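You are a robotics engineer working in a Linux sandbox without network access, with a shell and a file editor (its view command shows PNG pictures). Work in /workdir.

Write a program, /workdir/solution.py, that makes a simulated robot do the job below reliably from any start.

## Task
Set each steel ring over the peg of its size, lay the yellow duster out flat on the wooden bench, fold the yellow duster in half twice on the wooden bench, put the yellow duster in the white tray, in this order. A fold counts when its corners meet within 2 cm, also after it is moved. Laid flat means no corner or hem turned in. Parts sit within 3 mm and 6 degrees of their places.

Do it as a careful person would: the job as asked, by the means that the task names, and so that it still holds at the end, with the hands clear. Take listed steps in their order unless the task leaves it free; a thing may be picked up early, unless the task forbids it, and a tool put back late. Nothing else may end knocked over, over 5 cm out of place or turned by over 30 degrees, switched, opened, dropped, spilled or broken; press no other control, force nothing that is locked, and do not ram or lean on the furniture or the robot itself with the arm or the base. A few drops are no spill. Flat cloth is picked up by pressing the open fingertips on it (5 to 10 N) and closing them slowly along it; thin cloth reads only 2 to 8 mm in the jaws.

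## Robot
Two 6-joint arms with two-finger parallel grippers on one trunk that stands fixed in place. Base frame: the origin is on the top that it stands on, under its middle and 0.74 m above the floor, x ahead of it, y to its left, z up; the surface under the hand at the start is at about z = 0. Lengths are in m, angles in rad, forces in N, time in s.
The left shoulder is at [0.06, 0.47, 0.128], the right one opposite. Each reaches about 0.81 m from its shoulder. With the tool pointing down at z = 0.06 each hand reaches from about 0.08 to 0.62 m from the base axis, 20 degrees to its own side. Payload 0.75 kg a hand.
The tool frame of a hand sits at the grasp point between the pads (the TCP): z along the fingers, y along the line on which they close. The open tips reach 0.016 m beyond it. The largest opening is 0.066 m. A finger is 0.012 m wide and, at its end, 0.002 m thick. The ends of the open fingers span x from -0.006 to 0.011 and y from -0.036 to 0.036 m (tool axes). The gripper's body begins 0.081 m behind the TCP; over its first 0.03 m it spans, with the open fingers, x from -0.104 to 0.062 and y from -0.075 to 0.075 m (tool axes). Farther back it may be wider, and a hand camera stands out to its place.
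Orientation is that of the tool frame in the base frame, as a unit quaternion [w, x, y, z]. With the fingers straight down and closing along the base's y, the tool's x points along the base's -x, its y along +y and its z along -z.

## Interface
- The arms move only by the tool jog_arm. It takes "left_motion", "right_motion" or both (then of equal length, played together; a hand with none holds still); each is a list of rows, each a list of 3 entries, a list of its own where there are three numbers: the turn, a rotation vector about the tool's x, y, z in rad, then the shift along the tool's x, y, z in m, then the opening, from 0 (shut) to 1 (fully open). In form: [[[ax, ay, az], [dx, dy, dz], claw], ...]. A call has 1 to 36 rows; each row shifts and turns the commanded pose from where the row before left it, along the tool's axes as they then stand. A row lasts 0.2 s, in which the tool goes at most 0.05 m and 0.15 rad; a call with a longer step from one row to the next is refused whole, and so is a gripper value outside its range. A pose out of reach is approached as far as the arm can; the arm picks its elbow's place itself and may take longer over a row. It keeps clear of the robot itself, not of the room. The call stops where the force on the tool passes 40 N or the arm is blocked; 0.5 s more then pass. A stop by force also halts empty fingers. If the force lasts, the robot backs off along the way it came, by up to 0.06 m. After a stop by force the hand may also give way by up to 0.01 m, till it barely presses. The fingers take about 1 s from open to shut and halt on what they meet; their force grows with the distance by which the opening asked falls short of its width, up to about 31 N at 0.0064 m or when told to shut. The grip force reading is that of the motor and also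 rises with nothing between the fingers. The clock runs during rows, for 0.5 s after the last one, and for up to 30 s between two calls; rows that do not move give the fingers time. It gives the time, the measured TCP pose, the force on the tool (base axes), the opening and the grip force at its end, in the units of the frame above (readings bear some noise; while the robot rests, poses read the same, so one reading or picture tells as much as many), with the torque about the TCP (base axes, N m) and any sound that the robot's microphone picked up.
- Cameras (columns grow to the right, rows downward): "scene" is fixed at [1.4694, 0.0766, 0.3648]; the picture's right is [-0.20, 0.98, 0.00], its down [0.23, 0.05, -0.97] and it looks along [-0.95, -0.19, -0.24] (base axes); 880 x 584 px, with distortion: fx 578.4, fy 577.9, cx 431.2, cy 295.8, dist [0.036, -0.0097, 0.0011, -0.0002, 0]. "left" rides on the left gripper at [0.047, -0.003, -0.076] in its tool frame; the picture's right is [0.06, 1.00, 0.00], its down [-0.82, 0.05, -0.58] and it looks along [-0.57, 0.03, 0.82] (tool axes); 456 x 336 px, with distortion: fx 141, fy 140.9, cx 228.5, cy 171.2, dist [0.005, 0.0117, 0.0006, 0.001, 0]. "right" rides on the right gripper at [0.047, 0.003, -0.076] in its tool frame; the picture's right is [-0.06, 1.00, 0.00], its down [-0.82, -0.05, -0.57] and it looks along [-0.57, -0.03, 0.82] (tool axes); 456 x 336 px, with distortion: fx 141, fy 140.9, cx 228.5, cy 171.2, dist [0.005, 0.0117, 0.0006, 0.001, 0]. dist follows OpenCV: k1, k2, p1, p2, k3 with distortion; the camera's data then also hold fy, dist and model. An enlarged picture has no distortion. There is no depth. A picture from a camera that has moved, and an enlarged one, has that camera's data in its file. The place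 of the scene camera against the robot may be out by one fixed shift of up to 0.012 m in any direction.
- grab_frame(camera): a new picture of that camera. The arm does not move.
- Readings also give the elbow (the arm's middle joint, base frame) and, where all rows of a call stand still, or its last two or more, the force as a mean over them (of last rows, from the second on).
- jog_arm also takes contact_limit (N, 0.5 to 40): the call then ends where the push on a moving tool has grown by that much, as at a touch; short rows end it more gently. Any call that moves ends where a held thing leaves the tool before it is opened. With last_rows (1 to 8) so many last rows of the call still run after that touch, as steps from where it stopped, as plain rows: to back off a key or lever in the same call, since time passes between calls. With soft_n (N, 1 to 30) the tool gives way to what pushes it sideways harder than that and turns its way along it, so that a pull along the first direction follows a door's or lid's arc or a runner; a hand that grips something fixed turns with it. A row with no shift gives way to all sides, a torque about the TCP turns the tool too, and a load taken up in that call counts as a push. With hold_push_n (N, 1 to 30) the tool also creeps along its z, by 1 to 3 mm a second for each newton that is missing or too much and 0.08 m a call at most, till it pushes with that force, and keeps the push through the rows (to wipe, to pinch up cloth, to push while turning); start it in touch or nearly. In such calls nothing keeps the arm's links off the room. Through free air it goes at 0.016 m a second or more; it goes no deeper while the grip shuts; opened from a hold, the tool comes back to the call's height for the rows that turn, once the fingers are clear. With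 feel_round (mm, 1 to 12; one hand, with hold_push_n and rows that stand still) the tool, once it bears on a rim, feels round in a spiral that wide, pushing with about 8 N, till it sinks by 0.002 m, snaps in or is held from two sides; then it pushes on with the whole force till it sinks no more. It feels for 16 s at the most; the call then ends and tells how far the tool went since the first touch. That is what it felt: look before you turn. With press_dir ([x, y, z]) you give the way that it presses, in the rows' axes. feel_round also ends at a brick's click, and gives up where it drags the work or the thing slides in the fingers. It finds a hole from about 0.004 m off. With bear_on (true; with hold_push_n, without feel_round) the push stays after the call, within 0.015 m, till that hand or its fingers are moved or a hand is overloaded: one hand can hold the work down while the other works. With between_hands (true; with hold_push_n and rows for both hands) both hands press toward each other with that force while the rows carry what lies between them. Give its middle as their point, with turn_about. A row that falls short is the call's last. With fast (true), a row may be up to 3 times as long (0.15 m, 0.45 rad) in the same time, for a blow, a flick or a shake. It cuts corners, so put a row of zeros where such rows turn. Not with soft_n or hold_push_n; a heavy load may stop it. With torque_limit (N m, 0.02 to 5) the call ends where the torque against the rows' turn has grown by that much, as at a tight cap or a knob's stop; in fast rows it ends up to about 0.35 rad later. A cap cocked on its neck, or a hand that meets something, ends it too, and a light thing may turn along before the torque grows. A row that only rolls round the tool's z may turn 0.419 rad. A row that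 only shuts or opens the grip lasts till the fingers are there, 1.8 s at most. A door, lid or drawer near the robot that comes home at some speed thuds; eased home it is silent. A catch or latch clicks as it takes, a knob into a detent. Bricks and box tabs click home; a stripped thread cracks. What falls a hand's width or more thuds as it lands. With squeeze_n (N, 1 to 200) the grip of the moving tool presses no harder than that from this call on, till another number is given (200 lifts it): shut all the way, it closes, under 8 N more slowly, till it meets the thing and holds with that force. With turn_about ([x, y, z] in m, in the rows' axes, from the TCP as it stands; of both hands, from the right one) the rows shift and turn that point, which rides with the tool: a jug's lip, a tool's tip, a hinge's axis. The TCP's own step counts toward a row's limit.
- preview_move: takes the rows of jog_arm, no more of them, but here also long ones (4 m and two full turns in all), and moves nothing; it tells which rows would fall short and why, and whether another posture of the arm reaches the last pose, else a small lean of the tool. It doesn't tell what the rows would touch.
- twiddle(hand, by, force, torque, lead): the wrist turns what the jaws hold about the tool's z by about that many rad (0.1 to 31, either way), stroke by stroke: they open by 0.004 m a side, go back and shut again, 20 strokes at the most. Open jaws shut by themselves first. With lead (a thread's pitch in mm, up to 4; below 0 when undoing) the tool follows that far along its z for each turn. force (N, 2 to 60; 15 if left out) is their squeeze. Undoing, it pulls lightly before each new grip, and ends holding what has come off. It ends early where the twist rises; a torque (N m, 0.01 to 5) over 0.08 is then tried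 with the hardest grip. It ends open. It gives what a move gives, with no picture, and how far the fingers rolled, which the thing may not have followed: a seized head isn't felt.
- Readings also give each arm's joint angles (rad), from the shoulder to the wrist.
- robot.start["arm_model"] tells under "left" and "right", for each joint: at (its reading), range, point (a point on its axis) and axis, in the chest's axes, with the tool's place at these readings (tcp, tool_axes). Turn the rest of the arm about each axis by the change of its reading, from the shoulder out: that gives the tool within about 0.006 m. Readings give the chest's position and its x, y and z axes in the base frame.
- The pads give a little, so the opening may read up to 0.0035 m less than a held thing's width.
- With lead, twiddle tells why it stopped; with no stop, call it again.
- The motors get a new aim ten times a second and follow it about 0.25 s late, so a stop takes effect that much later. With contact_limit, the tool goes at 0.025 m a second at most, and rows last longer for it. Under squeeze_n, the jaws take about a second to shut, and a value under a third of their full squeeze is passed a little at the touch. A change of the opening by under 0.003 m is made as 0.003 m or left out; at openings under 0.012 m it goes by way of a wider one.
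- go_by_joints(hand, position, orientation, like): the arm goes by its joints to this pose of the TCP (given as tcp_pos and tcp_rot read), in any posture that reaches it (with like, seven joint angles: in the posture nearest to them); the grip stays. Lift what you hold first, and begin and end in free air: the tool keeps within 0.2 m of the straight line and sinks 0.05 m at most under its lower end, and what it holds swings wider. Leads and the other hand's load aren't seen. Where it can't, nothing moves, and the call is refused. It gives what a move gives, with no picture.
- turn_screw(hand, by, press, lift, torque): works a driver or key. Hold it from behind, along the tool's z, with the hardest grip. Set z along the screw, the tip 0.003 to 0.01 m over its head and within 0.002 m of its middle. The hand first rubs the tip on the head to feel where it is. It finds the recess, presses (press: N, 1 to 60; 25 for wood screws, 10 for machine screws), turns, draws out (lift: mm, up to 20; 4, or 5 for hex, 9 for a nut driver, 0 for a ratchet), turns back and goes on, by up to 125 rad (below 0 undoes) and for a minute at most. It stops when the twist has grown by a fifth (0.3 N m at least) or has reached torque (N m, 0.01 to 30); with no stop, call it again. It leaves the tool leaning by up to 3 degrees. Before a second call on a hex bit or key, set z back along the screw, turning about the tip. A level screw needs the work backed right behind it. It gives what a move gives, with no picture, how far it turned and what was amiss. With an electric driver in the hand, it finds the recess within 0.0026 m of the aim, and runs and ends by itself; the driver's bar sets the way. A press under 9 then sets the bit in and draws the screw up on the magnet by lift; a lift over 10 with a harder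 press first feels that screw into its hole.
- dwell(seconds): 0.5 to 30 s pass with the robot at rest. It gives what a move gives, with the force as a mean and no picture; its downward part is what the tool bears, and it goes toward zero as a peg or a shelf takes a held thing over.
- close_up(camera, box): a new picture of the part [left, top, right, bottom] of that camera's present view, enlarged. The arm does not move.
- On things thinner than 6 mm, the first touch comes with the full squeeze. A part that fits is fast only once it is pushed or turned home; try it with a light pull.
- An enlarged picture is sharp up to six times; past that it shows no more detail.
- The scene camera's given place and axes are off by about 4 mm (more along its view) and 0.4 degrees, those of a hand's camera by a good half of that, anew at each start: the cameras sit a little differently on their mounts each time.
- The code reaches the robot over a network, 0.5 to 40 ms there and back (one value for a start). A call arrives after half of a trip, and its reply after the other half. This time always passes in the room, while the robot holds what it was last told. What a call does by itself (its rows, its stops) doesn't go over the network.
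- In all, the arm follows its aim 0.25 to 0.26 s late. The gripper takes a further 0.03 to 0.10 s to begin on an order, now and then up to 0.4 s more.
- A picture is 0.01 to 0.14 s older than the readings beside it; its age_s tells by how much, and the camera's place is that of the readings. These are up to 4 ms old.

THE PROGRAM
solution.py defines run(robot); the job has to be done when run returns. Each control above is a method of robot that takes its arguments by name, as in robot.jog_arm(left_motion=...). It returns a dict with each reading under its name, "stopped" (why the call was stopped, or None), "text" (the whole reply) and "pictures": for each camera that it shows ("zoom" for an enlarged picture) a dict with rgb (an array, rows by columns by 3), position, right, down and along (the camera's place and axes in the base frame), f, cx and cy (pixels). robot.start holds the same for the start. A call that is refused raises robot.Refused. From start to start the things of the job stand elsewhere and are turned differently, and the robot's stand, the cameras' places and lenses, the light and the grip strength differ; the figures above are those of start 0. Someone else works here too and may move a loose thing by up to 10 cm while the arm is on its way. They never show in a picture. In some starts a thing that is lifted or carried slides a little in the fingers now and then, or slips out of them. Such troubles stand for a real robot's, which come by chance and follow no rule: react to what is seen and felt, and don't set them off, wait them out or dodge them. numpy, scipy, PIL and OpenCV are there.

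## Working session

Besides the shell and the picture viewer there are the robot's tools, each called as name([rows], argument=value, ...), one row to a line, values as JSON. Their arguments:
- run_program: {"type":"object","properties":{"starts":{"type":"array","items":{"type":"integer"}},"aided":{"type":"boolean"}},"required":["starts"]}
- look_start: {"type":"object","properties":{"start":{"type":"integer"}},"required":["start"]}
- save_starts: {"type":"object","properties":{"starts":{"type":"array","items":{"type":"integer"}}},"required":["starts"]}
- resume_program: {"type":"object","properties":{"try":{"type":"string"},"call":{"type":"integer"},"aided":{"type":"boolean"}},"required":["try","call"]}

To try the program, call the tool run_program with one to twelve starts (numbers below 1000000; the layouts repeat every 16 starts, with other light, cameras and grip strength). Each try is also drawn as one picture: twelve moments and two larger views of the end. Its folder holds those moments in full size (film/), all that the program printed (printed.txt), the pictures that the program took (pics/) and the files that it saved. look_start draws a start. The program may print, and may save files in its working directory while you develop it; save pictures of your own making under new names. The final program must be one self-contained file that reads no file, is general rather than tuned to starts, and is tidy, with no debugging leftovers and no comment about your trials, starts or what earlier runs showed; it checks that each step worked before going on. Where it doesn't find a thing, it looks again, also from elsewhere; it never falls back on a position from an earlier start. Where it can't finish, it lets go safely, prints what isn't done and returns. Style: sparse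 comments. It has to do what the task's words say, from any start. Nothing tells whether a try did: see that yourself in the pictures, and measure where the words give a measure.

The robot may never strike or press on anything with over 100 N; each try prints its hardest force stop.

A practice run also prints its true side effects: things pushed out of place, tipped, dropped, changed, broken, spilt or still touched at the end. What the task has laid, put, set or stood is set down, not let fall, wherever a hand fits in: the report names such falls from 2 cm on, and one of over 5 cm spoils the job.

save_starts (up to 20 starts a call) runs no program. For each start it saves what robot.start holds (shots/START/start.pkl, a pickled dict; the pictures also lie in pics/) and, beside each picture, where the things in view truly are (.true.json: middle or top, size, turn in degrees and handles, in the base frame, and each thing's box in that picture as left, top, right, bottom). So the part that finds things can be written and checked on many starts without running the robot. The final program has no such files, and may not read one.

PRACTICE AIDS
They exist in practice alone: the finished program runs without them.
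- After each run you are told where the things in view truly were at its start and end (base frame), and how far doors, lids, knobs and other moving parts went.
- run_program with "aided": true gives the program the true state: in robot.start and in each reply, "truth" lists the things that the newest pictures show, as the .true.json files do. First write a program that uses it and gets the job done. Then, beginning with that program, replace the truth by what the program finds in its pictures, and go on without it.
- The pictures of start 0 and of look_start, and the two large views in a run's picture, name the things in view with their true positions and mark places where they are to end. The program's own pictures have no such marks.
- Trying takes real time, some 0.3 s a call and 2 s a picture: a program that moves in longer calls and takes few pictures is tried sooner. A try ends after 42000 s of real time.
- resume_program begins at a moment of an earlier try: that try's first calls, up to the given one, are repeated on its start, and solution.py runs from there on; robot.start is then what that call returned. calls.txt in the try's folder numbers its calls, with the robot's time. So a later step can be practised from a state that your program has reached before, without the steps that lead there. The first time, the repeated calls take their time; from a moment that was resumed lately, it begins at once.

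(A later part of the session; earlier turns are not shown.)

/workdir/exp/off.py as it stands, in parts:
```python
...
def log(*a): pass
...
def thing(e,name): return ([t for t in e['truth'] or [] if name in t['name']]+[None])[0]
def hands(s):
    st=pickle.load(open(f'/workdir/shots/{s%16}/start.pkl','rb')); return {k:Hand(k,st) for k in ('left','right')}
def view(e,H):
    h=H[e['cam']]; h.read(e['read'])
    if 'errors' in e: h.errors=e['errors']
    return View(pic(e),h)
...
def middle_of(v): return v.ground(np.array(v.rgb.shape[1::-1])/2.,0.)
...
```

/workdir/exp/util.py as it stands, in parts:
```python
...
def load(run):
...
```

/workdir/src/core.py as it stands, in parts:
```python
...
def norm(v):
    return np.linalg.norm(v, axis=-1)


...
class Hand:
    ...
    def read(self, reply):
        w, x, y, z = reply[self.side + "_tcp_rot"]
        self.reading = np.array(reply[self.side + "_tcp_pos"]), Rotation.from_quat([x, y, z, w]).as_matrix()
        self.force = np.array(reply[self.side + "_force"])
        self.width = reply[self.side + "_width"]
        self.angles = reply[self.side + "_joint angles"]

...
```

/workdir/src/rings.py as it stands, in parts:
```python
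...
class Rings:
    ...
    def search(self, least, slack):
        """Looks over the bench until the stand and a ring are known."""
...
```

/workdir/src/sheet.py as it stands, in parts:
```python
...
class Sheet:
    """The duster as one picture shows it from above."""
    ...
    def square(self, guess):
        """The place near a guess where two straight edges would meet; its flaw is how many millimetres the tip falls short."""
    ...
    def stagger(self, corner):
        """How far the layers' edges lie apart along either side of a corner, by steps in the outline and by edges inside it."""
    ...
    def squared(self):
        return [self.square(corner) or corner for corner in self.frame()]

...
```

View /tmp/a.png

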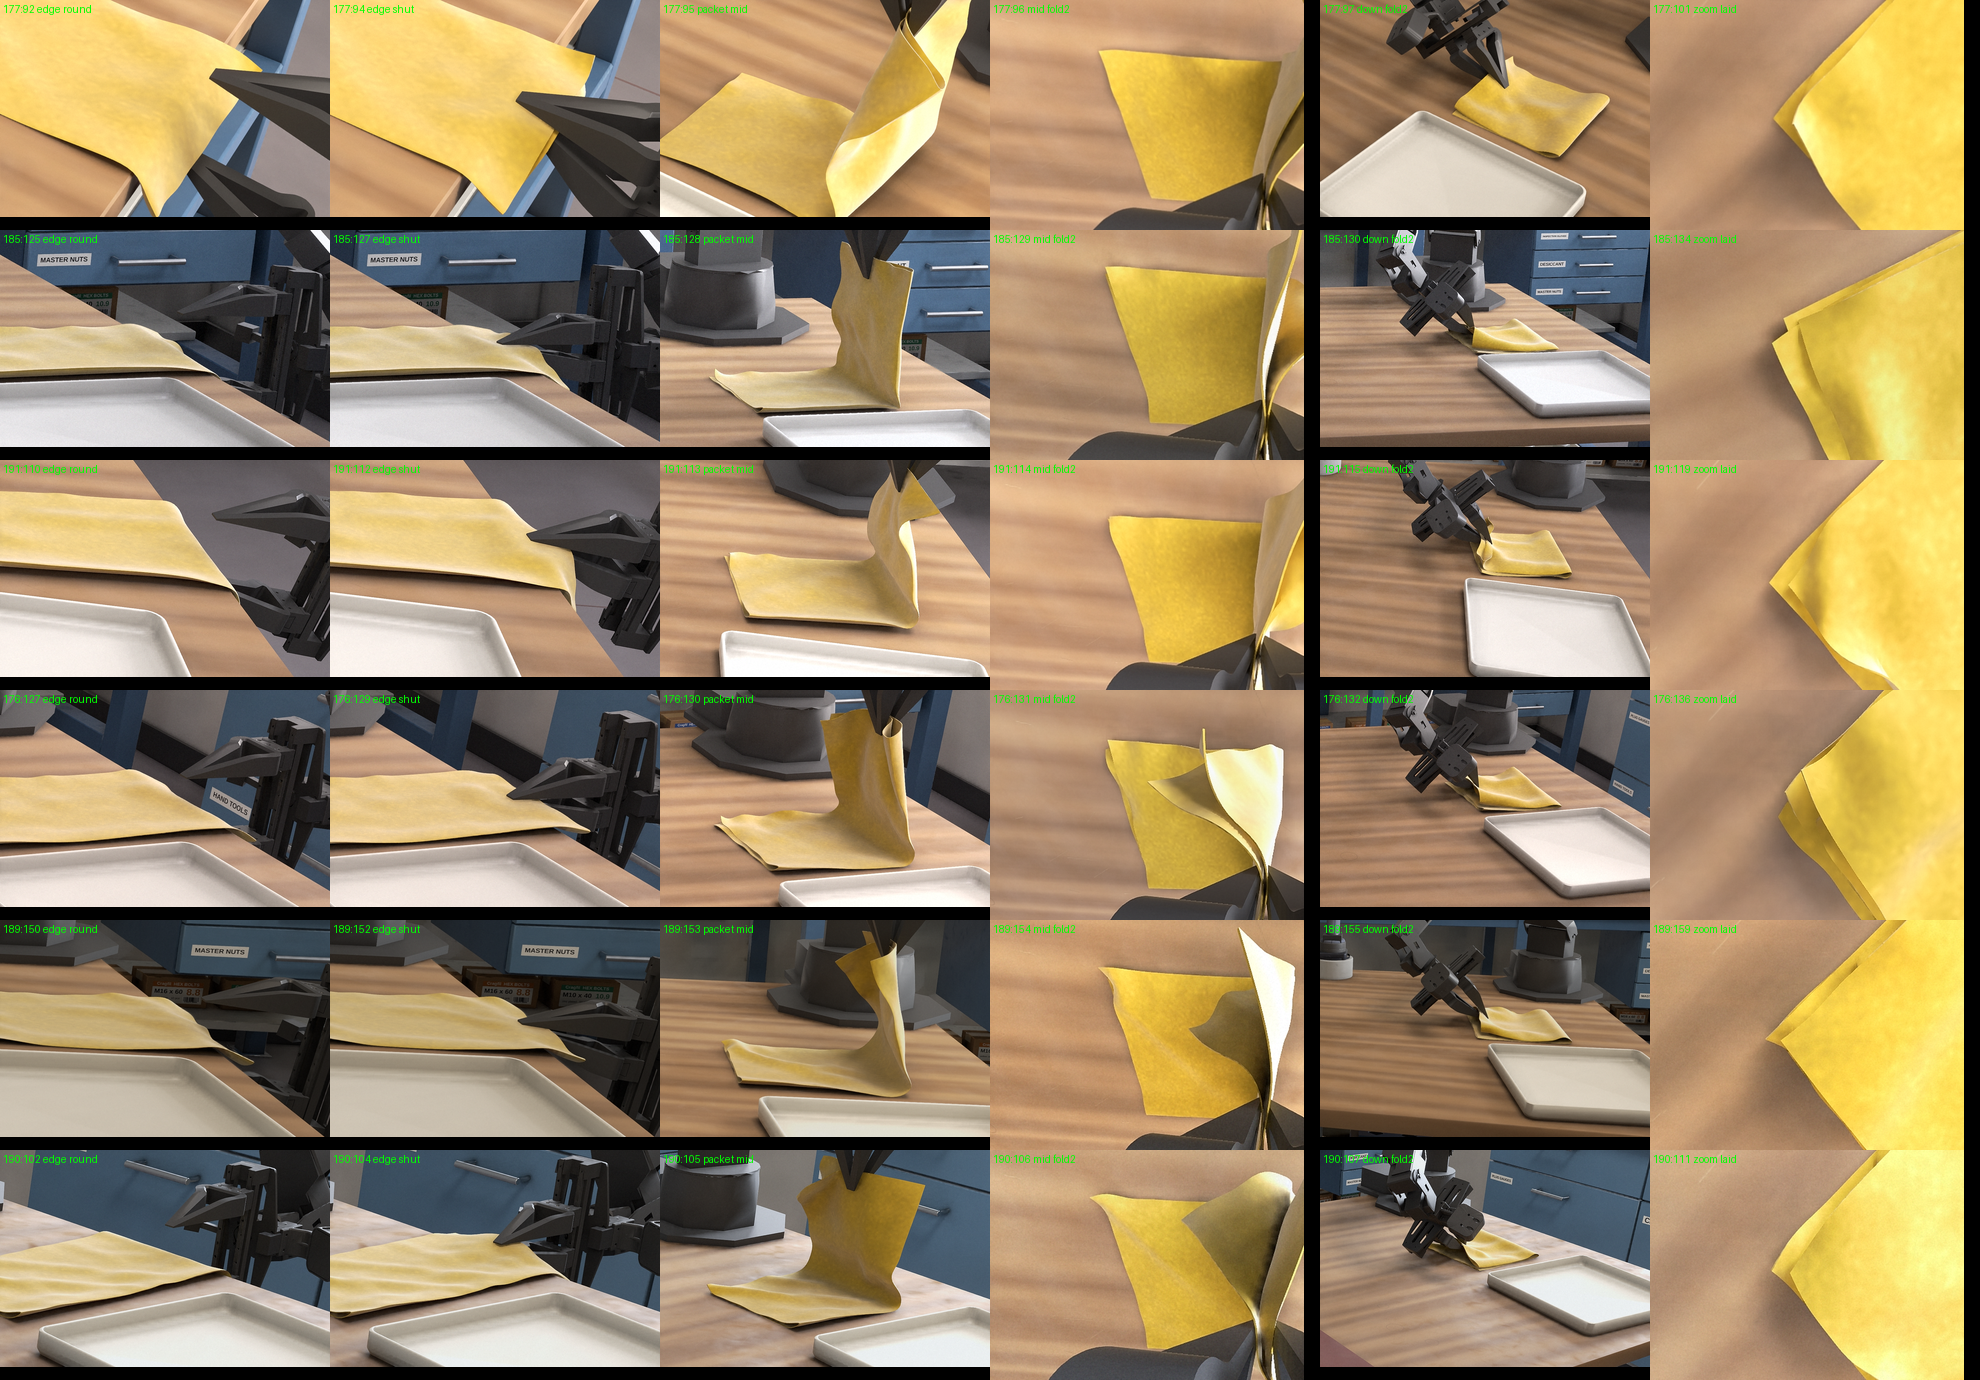

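```bash
cd /workdir; grep -H -E '^(TARGET|PACKET stow|SLIDE 2|PINCH stow|DOWN stow)' runs/031_start*/log.txt | sed 's/runs.031_start//; s/.log.txt//' | cut -c1-200; python3 exp/util.py 6 330 'packet (ironed|stowed)|up stow|down stow|take check|zoom stowed' runs/031_start177 runs/031_start179 runs/031_start185 runs/031_start187 runs/031_start191 runs/031_start176
```

```text
176:TARGET (array([-1.2,  0.3,  0. ]), 4, array([0.2794, 0.2783, 0.    ]))
176:SLIDE 2 pressed off [-0.2  1.4  1.7] roll -0/0 tilt 0.00 F 4.7 tips [345.3 322.6   1.7] F [ 0.6 -0.8  4.7] own [[278, 273, 1], [275, 283, 10], [298, 283, 3], [273, 294, 15]]
176:SLIDE 2 moved [-3.1 -8.1  0.4] tips [316.2  80.6   1.3] F [-3.9  6.3  4.7] own [[249, 31, 1], [247, 41, 10], [269, 41, 3], [244, 52, 16]]
176:SLIDE 2 mended [-1.8 -0.2  0.2] tips [314.9  72.6   1.5] F [-3.3  7.3  4.6] own [[248, 23, 1], [245, 33, 10], [268, 33, 3], [243, 44, 16]]
176:PINCH stow left 66 off [1.9 0.4 1.8] roll -5/0 tilt 0.00 F 6.6 w 2.7 OK
176:PACKET stow up own [[253, 29, 1], [253, 37, 9], [276, 38, 3], [255, 62, 21]] spread 39 open 0.24 top 0.032
176:DOWN stow left [ 0.9 -1.4  0.1] [-13.    0.4   1.7] w 2.7
177:TARGET (array([ 0.1, -2.9,  0. ]), 1, array([0.2789, 0.2766, 0.    ]))
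177:SLIDE 2 pressed off [0.6 1.1 1.7] roll 0/0 tilt 0.00 F 5.2 tips [349.6 324.2   1.7] F [-0.6 -1.2  5.2] own [[282, 277, 2], [285, 284, 1], [283, 279, 10], [281, 283, 2]]
177:SLIDE 2 moved [-2.4 -7.6  1.5] tips [312.   88.1   0.3] F [-3.   6.1  5. ] own [[244, 41, 2], [247, 48, 1], [245, 43, 10], [243, 48, 2]]
177:SLIDE 2 mended [-0.9 -0.8  1.7] tips [310.5  81.3   0.1] F [-2.4  7.   4.4] own [[243, 34, 2], [245, 41, 1], [243, 36, 10], [242, 40, 2]]
177:PINCH stow left 66 off [ 0.5  0.6 -0. ] roll 0/0 tilt 0.00 F 6.3 w 3.2 OK
177:PACKET stow up own [[255, 39, 2], [255, 47, 1], [255, 45, 9], [253, 47, 2]] spread 9 open 0.2 top 0.038
177:DOWN stow left [ 0.4 -1.9 -0.4] [-14.2   0.8   0.6] w 3.2
179:TARGET (array([ 0.6, -0.7,  0. ]), 4, array([0.2787, 0.2758, 0.    ]))
179:PINCH stow left 66 off [ 0.1  0.3 -0.3] roll 5/0 tilt 0.00 F 6.7 w 3.9 OK
179:PACKET stow up own [[287, 272, 4], [291, 278, 5], [285, 277, 1], [284, 279, 1]] spread 8 open 0.21 top 0.036
179:DOWN stow left [-1.5  0.5  0. ] [-12.3   4.7  -1. ] w 3.6
185:TARGET (array([ 0.3, -0.4,  0. ]), 2, array([0.2832, 0.3758, 0.    ]))
185:SLIDE 2 pressed off [0.8 1.1 0.5] roll -0/0 tilt 0.00 F 5.8 tips [351.3 423.3   0.5] F [0.5 0.8 5.8] own [[284, 372, 5], [281, 384, 4], [283, 375, 1], [279, 379, 4]]
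185:SLIDE 2 moved [-0.3 -7.9  1. ] tips [332.1 182.9  -0.5] F [-3.6  6.2  5. ] own [[264, 133, 5], [261, 144, 4], [264, 136, 1], [259, 140, 4]]
185:SLIDE 2 mended [0.5 0.  1.2] tips [331.3 175.   -0.7] F [-3.6  7.2  3.5] own [[263, 125, 5], [260, 136, 4], [263, 128, 1], [258, 132, 4]]
185:PINCH stow left 66 off [0.7 1.2 0.1] roll 0/0 tilt 0.00 F 6.6 w 2.7 OK
185:PACKET stow up own [[272, 135, 6], [272, 153, 4], [268, 134, 1], [266, 138, 6]] spread 20 open 0.23 top 0.038
185:DOWN stow left [ 2.2 -0.3 -1.4] [-15.1  -1.3  -0.2] w 2.7
186:TARGET (array([0.6, 1. , 0. ]), 3, array([0.2797, 0.2787, 0.    ]))
187:TARGET (array([-1. ,  0.2,  0. ]), 7, array([0.281 , 0.2793, 0.    ]))
187:TARGET (array([0.1, 1.9, 0. ]), 1, array([0.2728, 0.2845, 0.    ]))
187:PINCH stow left 66 off [-0.5  0.2  2.6] roll -6/0 tilt 0.00 F 6.6 w 2.5 OK
187:PACKET stow up own [[279, 291, 5], [283, 295, 7], [280, 286, 1], [276, 285, 1]] spread 14 open 0.24 top 0.034
187:DOWN stow left [-0.9  1.4  4.1] [-15.4   4.9  -0.5] w 2.5
189:TARGET (array([-1.2, -1.2,  0. ]), 1, array([0.2771, 0.2752, 0.    ]))
189:SLIDE 2 pressed off [1.3 0.4 2.5] roll -1/0 tilt 0.00 F 4.8 tips [351.7 319.9   2.5] F [-0.3 -1.3  4.8] own [[276, 276, 6], [302, 308, 2], [275, 271, 5], [274, 276, 4]]
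189:SLIDE 2 moved [-3.2 -8.   0.2] tips [365.1  91.6   2.4] F [-4.2  6.9  4.6] own [[290, 48, 6], [316, 80, 2], [289, 43, 5], [288, 49, 4]]
189:SLIDE 2 mended [-1.8 -0.4  0.4] tips [363.7  84.    2.1] F [-2.7  6.6  4.7] own [[289, 40, 6], [315, 72, 2], [288, 35, 5], [287, 40, 4]]
189:PINCH stow left 66 off [-0.3  1.4  2.1] roll -6/0 tilt 0.00 F 5.7 w 2.6 OK
189:PACKET stow up own [[301, 51, 6], [325, 82, 2], [297, 46, 6], [297, 50, 4]] spread 46 open 0.21 top 0.038
189:DOWN stow left [ 1.4 -1.1 -0.2] [-10.8   0.3  -0.2] w 2.6
190:TARGET (array([0.9, 0. , 0. ]), -3, array([0.2774, 0.2796, 0.    ]))
190:SLIDE 2 pressed off [-1.5  0.4  1.6] roll -5/0 tilt 0.00 F 4.9 tips [339.7 323.2   1.6] F [-0.6 -0.7  4.9] own [[274, 274, 8], [275, 278, 1], [275, 278, 9], [317, 316, 1]]
190:SLIDE 2 moved [-2.9 -8.6  0.7] tips [304.   79.1   0.9] F [-3.6  7.4  5. ] own [[237, 31, 8], [239, 35, 1], [239, 34, 8], [281, 73, 1]]
190:SLIDE 2 mended [-1.1  0.1  0.8] tips [302.2  70.4   0.8] F [-2.1  8.9  4.8] own [[236, 22, 8], [237, 26, 1], [237, 25, 8], [279, 64, 1]]
190:PINCH stow left 66 off [1.5 3.5 0.4] roll 1/0 tilt 0.00 F 5.0 w 2.7 OK
190:PACKET stow up own [[244, 34, 5], [244, 41, 1], [245, 42, 5], [290, 75, 6]] spread 62 open 0.2 top 0.039
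190:DOWN stow left [-0.4 -1.3 -0.3] [-16.1   1.5  -0.2] w 3.0
191:TARGET (array([-0.4,  1.4,  0. ]), 3, array([0.2782, 0.2822, 0.    ]))
191:PINCH stow left 66 off [0.8 0.9 4. ] roll 3/0 tilt 0.00 F 6.7 w 4.0 OK
191:PACKET stow up own [[290, 276, 6], [294, 285, 11], [293, 279, 1], [292, 281, 1]] spread 12 open 0.22 top 0.035
191:DOWN stow left [-0.1  2.   1.5] [-15.    4.9   2.8] w 3.8
```

View /tmp/a.png

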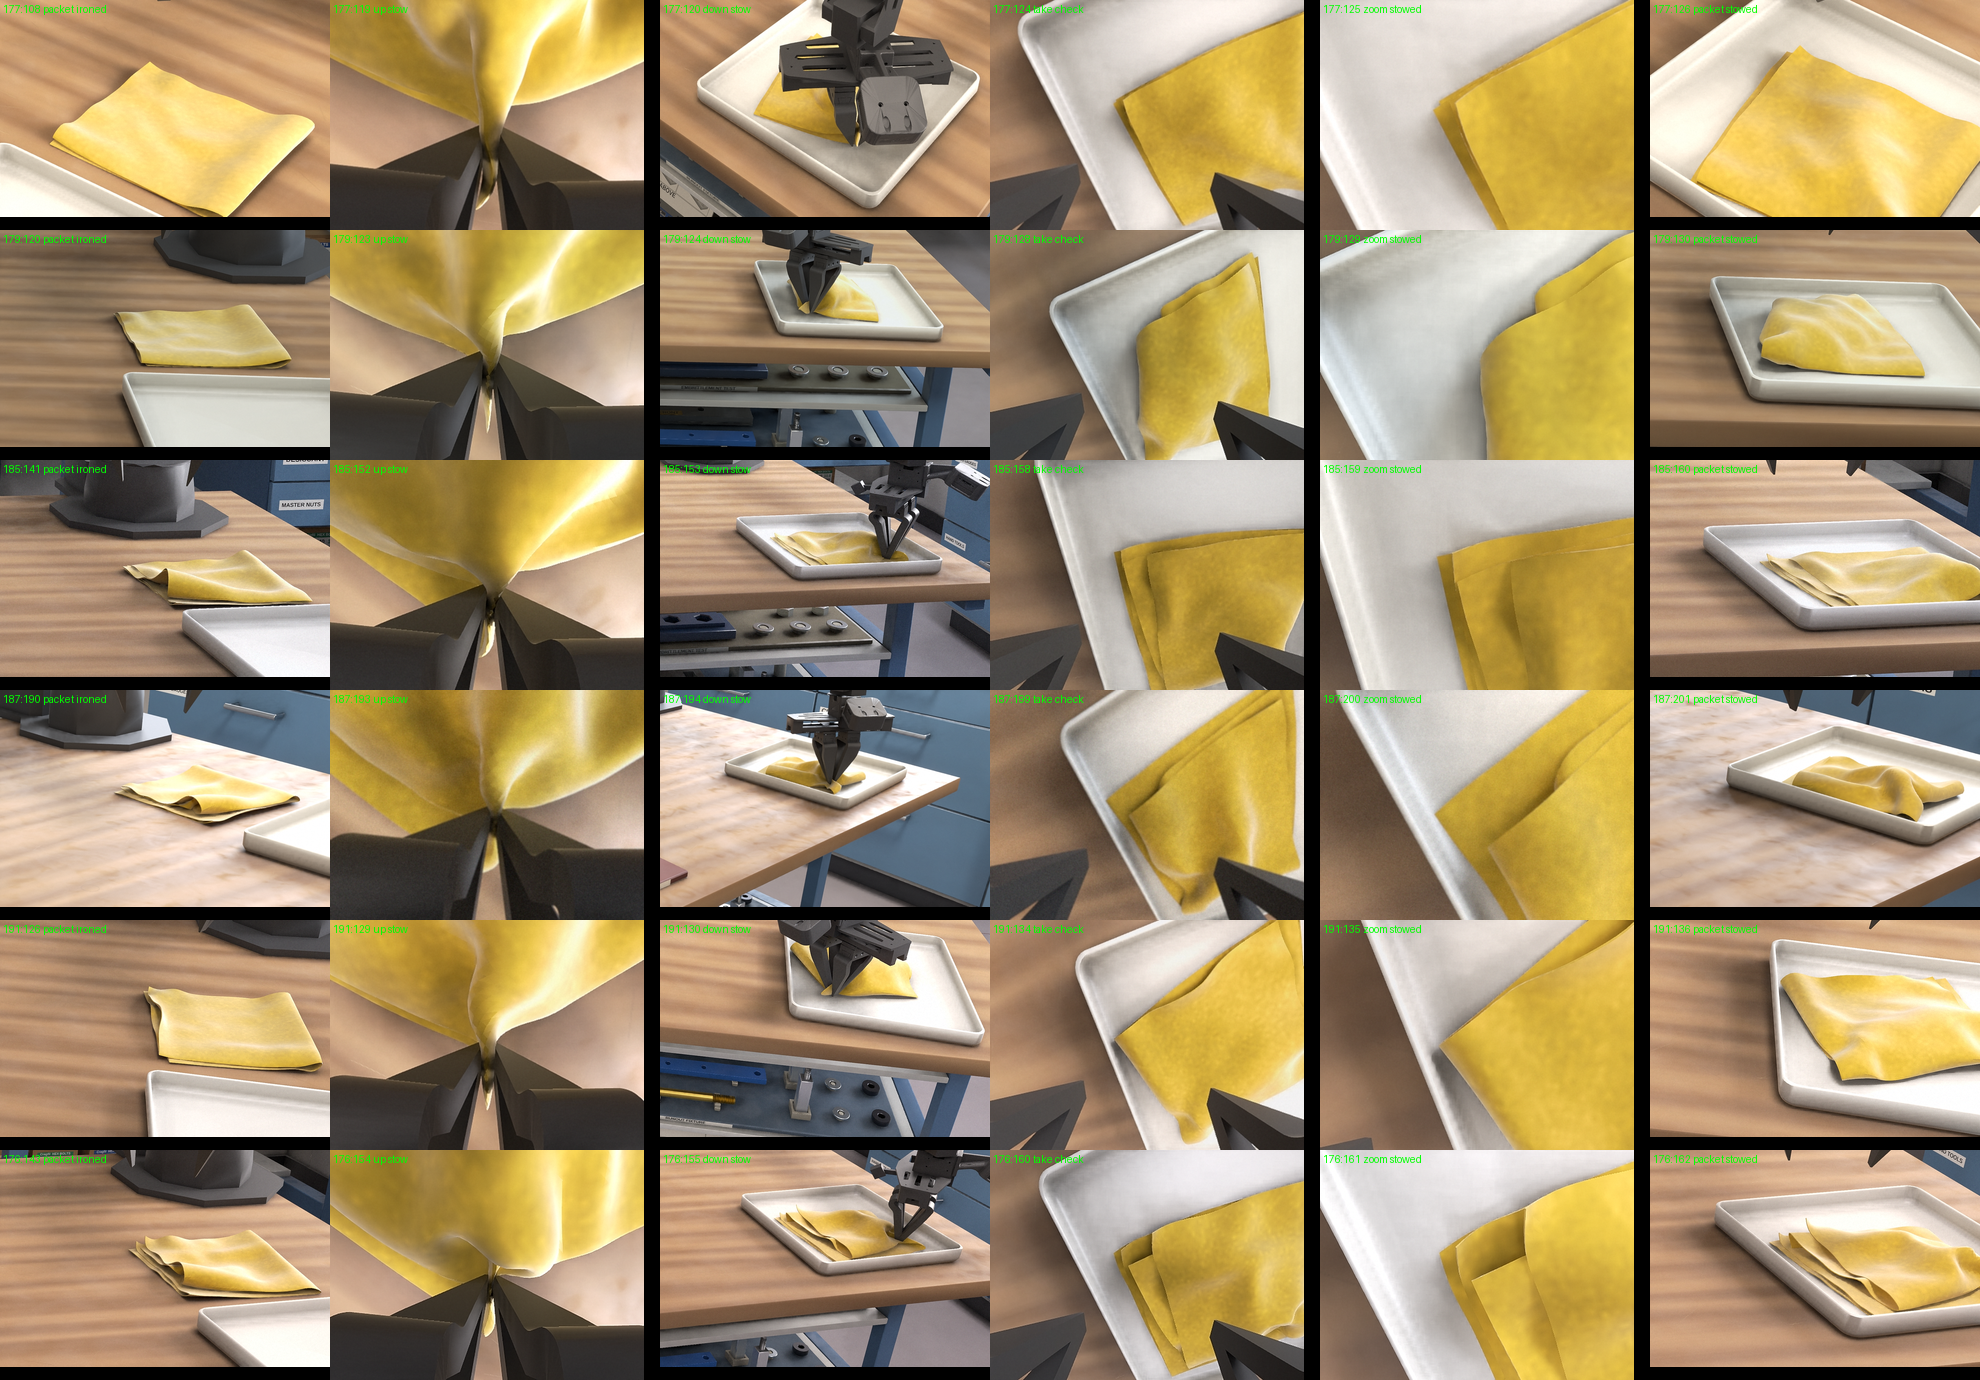

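```bash
cd /workdir; cat > exp/st1.py <<'E'
exec(open('/workdir/exp/off.py').read())
import re
rows=[]
for run in sorted(glob.glob('/workdir/runs/0[23][0-9]_start*')):
    name=os.path.basename(run)
    if int(name[:3])<27 or not os.path.exists(run+'/log.pkl'): continue
    L=load(run); s=int(name.split('start')[1]); Hs=hands(s)
    txt=open(run+'/log.txt').read()
    ms=[(m.start(),m.group(0)) for m in re.finditer(r'MEASURE 1 .*',txt)]
    for pos,line in ms:
        pics=[int(x) for x in re.findall(r'pic (\d+) \w+ inspect1',txt[max(0,pos-6000):pos])][-4:]
        over=[int(x) for x in re.findall(r'pic (\d+) \w+ over1',txt[max(0,pos-12000):pos])][-1:]
        if len(pics)<4 or not over: continue
        sd=eval(re.search(r'sides (\[.*?\])',line).group(1)); bl=eval(re.search(r'blunt (\[.*?\])',line).group(1))
        e=L[over[0]]; T=thing(e,'yellow duster')
        if T is None: continue
        v=view(e,Hs); c=middle_of(v)
        try: sh=Sheet(v,c,0.3,0.004)
        except Exception: continue
        rough=sh.squared(); own=np.array(T['own_corners']); o=own[np.argsort(own[:,1])]
        out=[]
        for k,idx,pair in ((2,0,o[:2]),(3,3,o[2:])):
            e2=L[pics[k]]; v2=view(e2,Hs); g=rough[idx]; cen=g.tip+0.03*g.inward
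            try:
                s2=Sheet(v2,cen,0.1,0.004); c2=s2.square(g); st=s2.stagger(c2)*1000; fl=c2.flaw
            except Exception as x: st=np.array([99,99]); fl=99
            d=(pair[0]-pair[1])*1000
            out.append((round(norm(d)),abs(d).round().astype(int).tolist(),st.round().astype(int).tolist(),round(fl)))
        rows.append((max(out[0][0],out[1][0]),name[:3]+'_'+str(s),pics[2],sd,out))
for r in sorted(rows): print(*r)
E
python3 exp/st1.py
```

```text
3 027_119 82 [145, 292, 144, 293] [(2, [1, 1, 1], [2, 1], 1), (3, [2, 2, 2], [1, 1], 2)]
6 027_116 143 [146, 296, 146, 295] [(4, [2, 4, 0], [1, 1], 2), (6, [6, 1, 1], [2, 1], 1)]
7 029_156 117 [146, 296, 148, 294] [(7, [7, 1, 1], [0, 2], 1), (5, [4, 2, 2], [0, 1], 3)]
7 031_189 137 [145, 295, 148, 294] [(3, [0, 3, 1], [14, 0], 1), (7, [3, 6, 3], [3, 2], 3)]
8 027_118 138 [146, 298, 144, 296] [(8, [4, 7, 0], [4, 1], 3), (6, [2, 6, 0], [1, 2], 3)]
8 027_123 97 [147, 297, 146, 296] [(8, [2, 8, 0], [2, 1], 1), (8, [4, 7, 1], [1, 1], 2)]
8 028_131 92 [146, 297, 146, 297] [(8, [6, 5, 2], [2, 1], 0), (6, [1, 6, 2], [2, 2], 4)]
8 031_178 162 [131, 297, 131, 297] [(7, [3, 5, 3], [5, 2], 2), (8, [3, 7, 0], [2, 3], 4)]
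8 031_187 161 [147, 296, 147, 297] [(8, [7, 4, 0], [1, 1], 0), (5, [5, 1, 1], [1, 2], 3)]
9 027_123 179 [145, 298, 145, 297] [(5, [3, 3, 2], [1, 2], 0), (9, [8, 5, 1], [3, 1], 2)]
9 027_126 131 [147, 296, 147, 296] [(9, [3, 8, 0], [1, 1], 2), (8, [1, 8, 1], [1, 1], 3)]
9 028_133 93 [147, 295, 147, 294] [(9, [4, 0, 8], [2, 0], 3), (5, [4, 1, 2], [3, 3], 2)]
9 028_140 99 [147, 295, 147, 294] [(6, [6, 1, 0], [1, 2], 0), (9, [8, 1, 3], [1, 2], 3)]
9 029_147 140 [148, 297, 148, 296] [(6, [1, 6, 1], [3, 3], 2), (9, [7, 6, 0], [2, 3], 3)]
9 029_155 224 [147, 297, 147, 296] [(4, [3, 3, 0], [1, 1], 2), (9, [6, 6, 4], [4, 3], 6)]
9 029_158 123 [147, 293, 144, 287] [(6, [5, 3, 1], [1, 1], 2), (9, [5, 7, 0], [3, 11], 1)]
9 029_159 189 [146, 293, 145, 291] [(4, [3, 3, 0], [2, 1], 3), (9, [3, 4, 7], [0, 1], 2)]
9 030_174 100 [147, 296, 146, 296] [(9, [4, 5, 6], [5, 1], 4), (8, [2, 8, 0], [1, 2], 1)]
10 027_113 84 [146, 298, 146, 296] [(10, [1, 7, 7], [2, 1], 3), (4, [1, 4, 1], [1, 2], 3)]
10 028_135 80 [146, 295, 146, 294] [(10, [1, 6, 8], [0, 2], 3), (6, [5, 3, 1], [1, 1], 1)]
10 030_162 94 [146, 295, 144, 297] [(10, [7, 7, 3], [6, 2], 5), (7, [3, 6, 0], [2, 2], 1)]
10 031_191 97 [146, 293, 145, 292] [(6, [2, 5, 3], [0, 0], 3), (10, [2, 4, 9], [3, 1], 5)]
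11 027_112 132 [144, 295, 145, 294] [(10, [2, 7, 7], [2, 1], 2), (11, [4, 9, 4], [3, 2], 0)]
11 029_155 122 [145, 282, 139, 288] [(7, [7, 0, 2], [2, 1], 0), (11, [0, 11, 2], [65, 54], 2)]
11 030_169 124 [146, 297, 146, 297] [(7, [2, 6, 2], [5, 2], 4), (11, [0, 9, 7], [1, 2], 2)]
11 030_170 98 [146, 298, 146, 298] [(7, [3, 5, 4], [1, 0], 1), (11, [4, 8, 6], [4, 3], 7)]
11 031_184 167 [146, 295, 146, 295] [(5, [4, 3, 2], [1, 0], 1), (11, [7, 7, 5], [2, 3], 7)]
11 031_190 89 [146, 294, 148, 296] [(11, [2, 5, 10], [1, 2], 2), (10, [6, 4, 7], [2, 3], 7)]
12 027_120 86 [146, 299, 147, 295] [(12, [2, 11, 4], [2, 1], 3), (7, [3, 3, 6], [2, 2], 3)]
12 028_138 129 [146, 297, 147, 298] [(8, [4, 4, 5], [1, 1], 3), (12, [3, 8, 8], [3, 1], 4)]
12 029_146 97 [146, 297, 144, 299] [(12, [3, 9, 8], [3, 2], 3), (7, [3, 5, 4], [2, 2], 5)]
12 030_172 105 [144, 294, 145, 292] [(12, [8, 7, 6], [16, 1], 6), (10, [4, 4, 8], [2, 4], 2)]
12 030_173 111 [147, 296, 146, 297] [(12, [4, 6, 10], [4, 3], 5), (9, [4, 8, 0], [1, 2], 1)]
12 031_185 112 [147, 294, 147, 295] [(12, [4, 8, 8], [2, 2], 4), (5, [3, 4, 2], [2, 3], 1)]
13 027_121 163 [145, 294, 147, 294] [(13, [2, 7, 11], [2, 3], 2), (7, [3, 4, 5], [2, 1], 2)]
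13 028_137 318 [146, 296, 146, 296] [(8, [4, 6, 3], [2, 1], 1), (13, [5, 10, 7], [3, 2], 4)]
13 029_154 262 [146, 295, 145, 297] [(10, [4, 9, 3], [3, 2], 3), (13, [3, 5, 12], [1, 1], 3)]
13 029_158 111 [147, 298, 147, 299] [(6, [5, 3, 1], [1, 3], 2), (13, [7, 11, 0], [3, 2], 4)]
14 027_115 93 [148, 297, 147, 296] [(14, [1, 13, 5], [1, 2], 4), (4, [0, 4, 1], [1, 1], 3)]
14 029_144 247 [145, 295, 143, 296] [(7, [3, 6, 3], [2, 1], 0), (14, [7, 10, 6], [4, 2], 6)]
14 029_152 131 [147, 295, 146, 297] [(14, [6, 9, 9], [2, 2], 1), (9, [6, 6, 1], [3, 3], 7)]
14 031_176 114 [146, 295, 146, 295] [(14, [6, 10, 8], [6, 3], 4), (4, [3, 3, 1], [1, 1], 1)]
14 031_186 179 [147, 296, 145, 297] [(8, [4, 7, 0], [2, 1], 4), (14, [3, 0, 14], [5, 3], 7)]
15 028_129 106 [147, 297, 146, 300] [(15, [4, 11, 10], [6, 6], 5), (12, [6, 10, 4], [1, 1], 3)]
15 029_145 87 [146, 297, 147, 299] [(8, [3, 7, 1], [3, 1], 1), (15, [3, 11, 10], [3, 3], 5)]
15 029_152 143 [146, 276, 144, 287] [(13, [6, 8, 9], [2, 1], 1), (15, [15, 2, 0], [7, 8], 5)]
15 029_155 110 [146, 299, 146, 299] [(7, [6, 2, 2], [0, 0], 1), (15, [5, 14, 0], [5, 1], 4)]
15 029_157 113 [146, 286, 146, 291] [(9, [4, 7, 3], [2, 2], 0), (15, [13, 5, 6], [5, 8], 5)]
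15 031_179 81 [147, 295, 147, 293] [(8, [1, 2, 8], [2, 4], 6), (15, [13, 3, 6], [3, 4], 6)]
16 029_157 194 [146, 296, 146, 298] [(12, [0, 9, 8], [4, 5], 5), (16, [4, 15, 2], [7, 2], 7)]
16 031_177 79 [147, 297, 148, 300] [(7, [3, 6, 1], [2, 1], 0), (16, [4, 10, 12], [6, 1], 6)]
17 027_114 125 [147, 294, 147, 294] [(9, [3, 8, 0], [2, 3], 2), (17, [15, 8, 2], [36, 37], 3)]
17 027_121 117 [148, 295, 144, 295] [(3, [1, 1, 3], [1, 1], 1), (17, [5, 9, 14], [1, 2], 1)]
17 029_144 259 [144, 283, 141, 283] [(7, [6, 2, 3], [2, 1], 0), (17, [2, 16, 6], [12, 53], 6)]
17 029_158 197 [146, 297, 143, 297] [(17, [14, 9, 3], [10, 2], 5), (9, [4, 7, 3], [2, 2], 3)]
18 028_132 152 [147, 297, 144, 296] [(4, [2, 3, 1], [2, 2], 4), (18, [13, 13, 0], [4, 4], 6)]
18 028_141 109 [145, 295, 145, 296] [(6, [6, 2, 0], [2, 3], 1), (18, [0, 16, 9], [1, 2], 2)]
18 029_144 176 [145, 287, 145, 292] [(18, [13, 12, 3], [11, 11], 10), (13, [6, 0, 12], [5, 31], 5)]
18 029_156 168 [145, 295, 144, 295] [(13, [0, 9, 9], [7, 1], 1), (18, [16, 9, 1], [2, 9], 6)]
18 029_157 101 [147, 295, 146, 298] [(10, [3, 9, 4], [2, 1], 0), (18, [14, 8, 8], [3, 7], 8)]
18 030_160 109 [147, 296, 146, 296] [(5, [4, 2, 1], [2, 0], 0), (18, [4, 11, 14], [5, 3], 4)]
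20 029_144 164 [146, 296, 146, 295] [(5, [3, 2, 4], [2, 2], 3), (20, [4, 11, 16], [4, 3], 3)]
20 029_154 156 [148, 296, 148, 297] [(20, [3, 11, 16], [5, 5], 2), (11, [6, 7, 6], [0, 0], 1)]
21 029_146 222 [146, 295, 147, 299] [(21, [16, 11, 8], [9, 4], 9), (10, [3, 9, 2], [4, 3], 3)]
21 029_156 180 [146, 285, 146, 295] [(21, [6, 19, 8], [15, 6], 3), (14, [12, 8, 0], [17, 23], 11)]
21 031_178 79 [147, 297, 146, 298] [(8, [5, 6, 1], [2, 2], 1), (21, [0, 14, 15], [4, 2], 5)]
22 030_163 78 [144, 300, 143, 303] [(15, [6, 14, 2], [2, 3], 2), (22, [16, 15, 0], [15, 16], 10)]
22 030_175 119 [146, 299, 144, 303] [(21, [9, 19, 1], [13, 10], 8), (22, [13, 16, 7], [13, 14], 9)]
22 031_187 100 [145, 301, 146, 305] [(22, [12, 17, 7], [15, 12], 9), (17, [9, 15, 0], [5, 1], 6)]
23 029_146 109 [146, 288, 144, 280] [(18, [5, 15, 8], [4, 5], 3), (23, [14, 18, 1], [3, 41], 0)]
23 029_152 229 [131, 290, 149, 295] [(17, [13, 6, 9], [5, 5], 2), (23, [22, 6, 4], [3, 9], 8)]
23 029_154 274 [144, 283, 142, 295] [(20, [10, 17, 2], [14, 9], 7), (23, [15, 17, 6], [2, 30], 7)]
23 029_158 209 [145, 292, 140, 294] [(18, [14, 11, 2], [10, 10], 6), (23, [16, 14, 8], [47, 12], 8)]
24 031_186 85 [145, 299, 146, 304] [(24, [13, 18, 9], [19, 16], 12), (20, [2, 18, 8], [5, 2], 3)]
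25 027_115 159 [144, 305, 146, 299] [(25, [1, 24, 5], [4, 2], 6), (16, [11, 12, 1], [2, 5], 6)]
25 028_128 137 [147, 296, 145, 296] [(25, [15, 19, 4], [2, 1], 0), (13, [1, 11, 7], [1, 3], 1)]
25 029_145 183 [148, 291, 157, 296] [(19, [19, 4, 0], [5, 2], 6), (25, [24, 3, 5], [3, 2], 4)]
25 030_170 157 [146, 295, 147, 295] [(8, [6, 1, 5], [1, 1], 3), (25, [18, 16, 8], [1, 3], 2)]
25 030_171 147 [144, 298, 145, 301] [(12, [6, 10, 2], [2, 1], 0), (25, [23, 10, 2], [18, 11], 8)]
26 029_146 234 [147, 294, 140, 293] [(26, [19, 17, 7], [14, 18], 12), (15, [1, 14, 5], [6, 11], 1)]
26 029_153 216 [146, 296, 147, 295] [(11, [6, 2, 9], [5, 2], 7), (26, [15, 20, 7], [5, 2], 5)]
29 028_134 101 [145, 296, 146, 298] [(29, [19, 22, 0], [2, 1], 0), (8, [6, 6, 0], [1, 1], 5)]
31 027_119 129 [143, 302, 146, 298] [(31, [14, 22, 17], [2, 6], 0), (19, [2, 19, 1], [4, 2], 6)]
```

```bash
cd /workdir; cat exp/seq.py | head -30; for s in 176 177 178 179 184 185 186 187 188 189 190 191; do python3 exp/seq.py runs/031_start$s | cut -c1-900; done
```

```text
import sys,re,ast,numpy as np
for run in sys.argv[1:]:
    out=[]
    for l in open(run+'/log.txt'):
        if l.startswith('SEATED'): out.append('S%d'%(l.split('}')[0].count(',')+1 if '{' in l else 0))
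        if l.startswith('SHEET'): cur=re.match(r'SHEET t=(\d+) folds (\d)',l)
        if l.startswith('DUSTER sheet'):
            c=np.array(ast.literal_eval(re.search(r'own (\[\[.*?\]\])',l).group(1))); D=np.linalg.norm(c[:,None]-c,axis=2)
            f=int(cur.group(2)); x='' if not f else '{%d}'%D.max() if f==2 else '{%d,%d}'%tuple(np.sort(D[np.triu_indices(4,1)])[:2])
            out.append(f"{l.split()[3][1:]}{x}")
        if l.startswith('PINCH'): out.append(dict(first='q',trail='t',apex='a',pair='p',middle='m',fold1='F',fold2='G',stow='S',again='A')[l.split()[1]]+('!' if 'FAIL' in l else '')+(l.split()[-2] if l.split()[1] in('fold2','stow') else ''))
        if l.startswith('IRON'): out.append('i')
        if l.startswith('SHORT'): out.append('short')
        if l.startswith('TROUBLE') and out: out.append('<'+' '.join(l.split()[1:])[-14:]+'>')
        if l.startswith('DONE'): out.append('DONE@%d\n     '%float(l.split()[2]))
    s=' '.join(out); s=re.sub(r'(p|F) \1(?=[ \n])',r'\1',s); s=re.sub(r'(<[^>]*> )\1+',lambda m:m.group(1)+'x%d '%(len(m.group(0))//len(m.group(1))),s); s=re.sub(r'(?<=\bi) (?=i)','',s).replace('q t a','qta')
    print(run.split('start')[-1],s)
176 S6 .23 q short .3 <t where it was> .3 q short .36 q t! t a ii .74 p ii .98 i .0 F .5{4,14} .49{14,15} G1.8 .27{34} i .26{29} .27{30} S2.7 .26{40} DONE@712
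     
177 S6 .27 qta ii .99 F .51{6,16} .49{7,24} G1.8 .25{22} i .25{11} .27{10} S3.2 .25{14} DONE@515
     
178 S6 .26 qta ii .99 F .5{7,20} .5{7,29} G27.0 <rm was held up> .49{7,42} .5{7,35} G25.9 <rm was held up> .5{7,32} G25.9 <rm was held up> .5{7,32} m .27 q t <d corner shows> .49 p ii .99 i .98 F .47{6,7} .45{5,6} G26.3 <rm was held up> <not to be seen> .45{5,7}
179 S6 .26 q! qta ii .99 F .49{8,14} .49{8,9} G26.1 <rm was held up> .49{6,8} G2.1 .27{11} i .24{10} S3.9 .2{10} DONE@494
     
184 S6 .24 q! qta i .51 q short .18 q short .26 q short .29 q short .32 p ii .57 p ii .79 p p! p ii .9 i .9 p ii .83 p ii .98 F .5{5,11} .51{4,14}
185 S6 .27 q t <d corner shows> .46 qta ii .99 p ii .98 F .5{5,12} .5{5,11} G1.7 .26{12} i .26{11} .25{11} S2.7 .26{26} DONE@653
     
186 S6 .28 qta ii .98 F .51{19,23} .49{24,26} G26.3 <rm was held up> .49{24,26} G27.0 <rm was held up> .46{22,23} m .38 q short .34 q t <d corner shows> .59 qta ii .98 i .99 p i .99 F .5{8,14} .52{8,20} G1.8 .26{31} i .26{25}
187 S6 .26 qta ii .98 F .51{17,21} .49{20,21} G1.7 .32{192} m .36 qta ii .0 i .0 F .5{5,8} .49{7,9} G2.0 .27{15} i .26{11} S2.5 .23{17} DONE@815
     
188 S6 .27 qta! a ii .49 q short .23 q short .33 q short .37 p ii .37 qta! a ii .79 q t <t where it was> .45 q t <d corner shows> .39 m .18 q! <t where it was> .2 q short .45 q
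189 S6 .28 q! q short .32 qta ii .83 p ii .98 p ii .98 F .49{3,7} .49{3,10} G1.9 .24{43} i .26{45} .26{45} S2.6 .25{47} DONE@778
     
190 S6 .26 qta ii .99 F .5{10,11} .49{10,12} G8.7 .27{53} i .26{61} .26{61} S2.7 .25{63} DONE@531
     
191 S6 .25 q t! <[0.28 0.1 0. ]> .43 qta ii .99 i .99 F .51{6,10} .48{5,8} G1.9 .26{9} i .25{9} S4.0 .23{19} DONE@605
     
```

```bash
cd /workdir; python3 exp/util.py 9 220 '^(over0|up first|trail)#' runs/031_start184 runs/031_start188 runs/031_start176; grep -E '^(PINCH first|SHORT|DUSTER trail|TIP take first|   corners from)' runs/031_start184/log.txt runs/031_start188/log.txt | cut -d: -f2- | cut -c1-170 | grep -A3 'TIP take first' | grep -v '^--' | head -60
```

```text
TIP take first left [390. 168.] moved [-2.  2.] in -18 flaw 2.4 [0.3 0.3 0.  1.9 0.  0. ]
PINCH first left 36 step 1.3 off [2.1 0.4 0.9] roll 2/36 tilt 0.00 F 9.7 w 0.3 FAIL
   corners from tips [[1, -122, -42], [-45, -46, -42], [-37, 7, -42], [87, -48, -42]]
TIP take first left [388. 170.] moved [11. -2.] in -19 flaw 3.9 [0.7 1.3 0.  1.9 0.  0. ]
PINCH first left 40 step 1.3 off [ 1.8 -0.  -0.3] roll 8/32 tilt 0.00 F 9.9 w 1.8 OK
   corners from tips [[-11, -118, -39], [-56, -41, -39], [0, -8, 2], [76, -46, -39]]
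DUSTER trail open 0.33 top 0.064 own [[317, 9, 1], [211, 195, 1], [256, 366, 51], [267, 184, 1]] sides [214 184 189 182] diag [366  57]
TIP take first left [148. 244.] moved [-3.  2.] in -49 flaw 1.1 [0.1 0.3 0.  0.7 0.  0. ]
PINCH first left 42 step 1.3 off [1.5 0.1 0.1] roll 2/31 tilt 0.00 F 14.4 w 2.3 OK
   corners from tips [[-104, -215, -39], [3, 11, 28], [211, 39, -26], [-24, 20, 5]]
DUSTER trail open 0.17 top 0.062 own [[184, 285, 1], [259, 397, 60], [264, 266, 10], [231, 392, 43]] sides [147 140 134 124] diag [83 33]
TIP take first left [319. 237.] moved [-6.  7.] in 165 flaw 2.6 [1.1 0.7 0.  0.8 0.  0. ]
PINCH first left 36 step 1.3 off [-0.  -0.4  3.3] roll 1/-36 tilt 0.00 F 8.3 w 1.8 OK
   corners from tips [[-88, 22, -44], [-26, 156, -37], [-4, 2, -33], [-32, 138, -44]]
DUSTER trail open 0.24 top 0.063 own [[319, 122, 3], [269, 177, 23], [278, 331, 1], [223, 146, 28]] sides [ 77 156 195 102] diag [213  56]
TIP take first left [263. 112.] moved [5. 8.] in 68 flaw 5.9 [1.4 1.5 0.  3.  0.  0. ]
PINCH first left 36 step 1.3 off [2.4 0.4 1.5] roll 3/36 tilt 0.00 F 9.9 w 2.6 OK
   corners from tips [[30, -21, -24], [-14, 30, 14], [10, 172, -38], [-54, -9, 19]]
DUSTER trail open 0.26 top 0.055 own [[255, 332, 50], [318, 251, 1], [268, 172, 8], [301, 348, 1]] sides [114  94 179  69] diag [166  98]
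TIP take first left [236. 152.] moved [0. 8.] in 90 flaw 6.1 [2.2 0.9 0.  3.  0.  0. ]
PINCH first left 36 step 1.3 off [1.3 0.5 0.2] roll -1/36 tilt 0.00 F 8.6 w 2.1 OK
   corners from tips [[76, 148, -29], [79, 31, -41], [28, -14, 10], [63, 130, -41]]
DUSTER trail open 0.29 top 0.063 own [[291, 128, 8], [221, 256, 23], [267, 353, 63], [216, 151, 31]] sides [147 115 211  82] diag [233 105]
TIP take first left [449.  98.] moved [-5.  4.] in -1 flaw 4.6 [0.8 0.4 0.4 3.  0.  0. ]
PINCH first left 36 step 1.3 off [ 0.4  1.6 -0.8] roll 5/36 tilt 0.00 F 7.9 w 1.7 OK
   corners from tips [[-17, -111, -38], [-16, -14, -2], [-33, 29, -18], [141, 3, -38]]
DUSTER trail open 0.39 top 0.057 own [[218, 183, 1], [233, 363, 43], [241, 229, 1], [359, 79, 4]] sides [185 141 191 175] diag [ 51 313]
TIP take first left [134. 218.] moved [-2.  2.] in -43 flaw 1.2 [0.3 0.2 0.  0.7 0.  0. ]
PINCH first left 42 step 1.3 off [ 0.8 -0.3 -0.9] roll 2/31 tilt 0.00 F 7.5 w 2.2 OK
   corners from tips [[6, 45, 8], [205, 7, -23], [-9, 20, 17], [-86, -194, -31]]
DUSTER trail open 0.2 top 0.067 own [[262, 409, 27], [282, 156, 1], [238, 402, 45], [198, 230, 1]] sides [255 254 182 192] diag [ 31 112]
TIP take first left [292. 157.] moved [-6. -1.] in 105 flaw 6.5 [0.9 1.2 1.3 3.  0.  0. ]
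PINCH first left 36 step 1.3 off [ 0.6  2.2 -0.5] roll -1/36 tilt 0.00 F 7.8 w 1.9 OK
   corners from tips [[-8, 194, -37], [-4, -1, 1], [-12, 201, -32], [-74, 13, -40]]
DUSTER trail open 0.3 top 0.057 own [[260, 153, 26], [243, 373, 41], [245, 145, 25], [230, 115, 4]] sides [221 229  40  53] diag [ 17 261]
TIP take first left [166. 109.] moved [ 3. 16.] in 44 flaw 4.2 [1.  0.3 0.  3.  0.  0. ]
PINCH first left 36 step 1.3 off [ 0.3  1.1 -0.9] roll 1/36 tilt 0.00 F 8.2 w 1.7 OK
   corners from tips [[54, -16, -17], [42, 233, -25], [40, -21, -8], [11, -48, 0]]
DUSTER trail open 0.35 top 0.056 own [[195, 140, 1], [305, 130, 12], [269, 231, 23], [281, 353, 41]] sides [111 108 124 233] diag [119 226]
TIP take first left [171. -96.] moved [-6. 15.] in 55 flaw 5.6 [1.2 0.9 0.5 3.  0.  0. ]
PINCH first left 36 step 1.3 off [ 0.1  2.3 -2.4] roll 4/36 tilt 0.00 F 6.5 w 1.4 OK
   corners from tips [[11, 72, -30], [-5, -1, 17], [44, 117, -29], [-58, 211, -28]]
DUSTER trail open 0.46 top 0.066 own [[207, 159, 2], [244, 381, 53], [191, 196, 16], [310, 85, 1]] sides [231 196 163 127] diag [ 43 308]
TIP take first left [146. 214.] moved [0. 2.] in -47 flaw 3.0 [0.  0.5 0.  2.5 0.  0. ]
PINCH first left 42 step 1.3 off [ 1.8  0.3 -0.9] roll 1/31 tilt 0.00 F 8.2 w 2.2 OK
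   corners from tips [[146, -263, -34], [172, 9, -28], [8, 34, 27], [-33, -214, -25]]
DUSTER trail open 0.37 top 0.063 own [[261, 56, 3], [239, 204, 1], [259, 413, 50], [206, 176, 18]] sides [150 216 245 133] diag [360  46]
TIP take first left [169. 270.] moved [6. 2.] in -96 flaw 8.5 [2.  1.4 2.  3.  0.  0. ]
PINCH first left 36 step 1.3 off [-1.3  0.9 -0.2] roll -2/-36 tilt 0.00 F 9.4 w 1.9 OK
   corners from tips [[-11, -294, -6], [138, -130, -37], [12, 1, 28], [60, -162, -36]]
DUSTER trail open 0.49 top 0.072 own [[273, 46, 16], [215, 209, 1], [247, 370, 72], [152, 159, 1]] sides [174 179 242 166] diag [330  80]
TIP take first left [294. 292.] moved [ 8. 14.] in 155 flaw 5.1 [0.4 1.3 0.3 3.  0.  0. ]
PINCH first left 36 step 1.3 off [0.2 0.6 2. ] roll 4/-36 tilt 0.00 F 9.2 w 0.0 FAIL
   corners from tips [[-62, -105, -38], [56, 40, -29], [-17, -1, -29], [-10, 4, -33]]
TIP take first left [306. 423.] moved [-3.  1.] in -120 flaw 6.7 [1.3 1.5 1.  3.  0.  0. ]
PINCH first left 36 step 1.3 off [0.5 1.3 1.3] roll 1/-36 tilt 0.00 F 8.1 w 3.6 OK
   corners from tips [[-83, -154, -33], [6, -28, 5], [-43, -57, -26], [-36, -51, -30]]
DUSTER trail open 0.43 top 0.057 own [[257, 140, 21], [229, 355, 45], [255, 201, 4], [283, 116, 12]] sides [218 161  90  37] diag [ 63 247]
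TIP take first left [267.  94.] moved [-7.  5.] in 78 flaw 4.2 [1.9 0.4 0.2 1.8 0.  0. ]
PINCH first left 36 step 1.3 off [ 0.4  1.  -1. ] roll 0/36 tilt 0.00 F 6.9 w 1.7 OK
```

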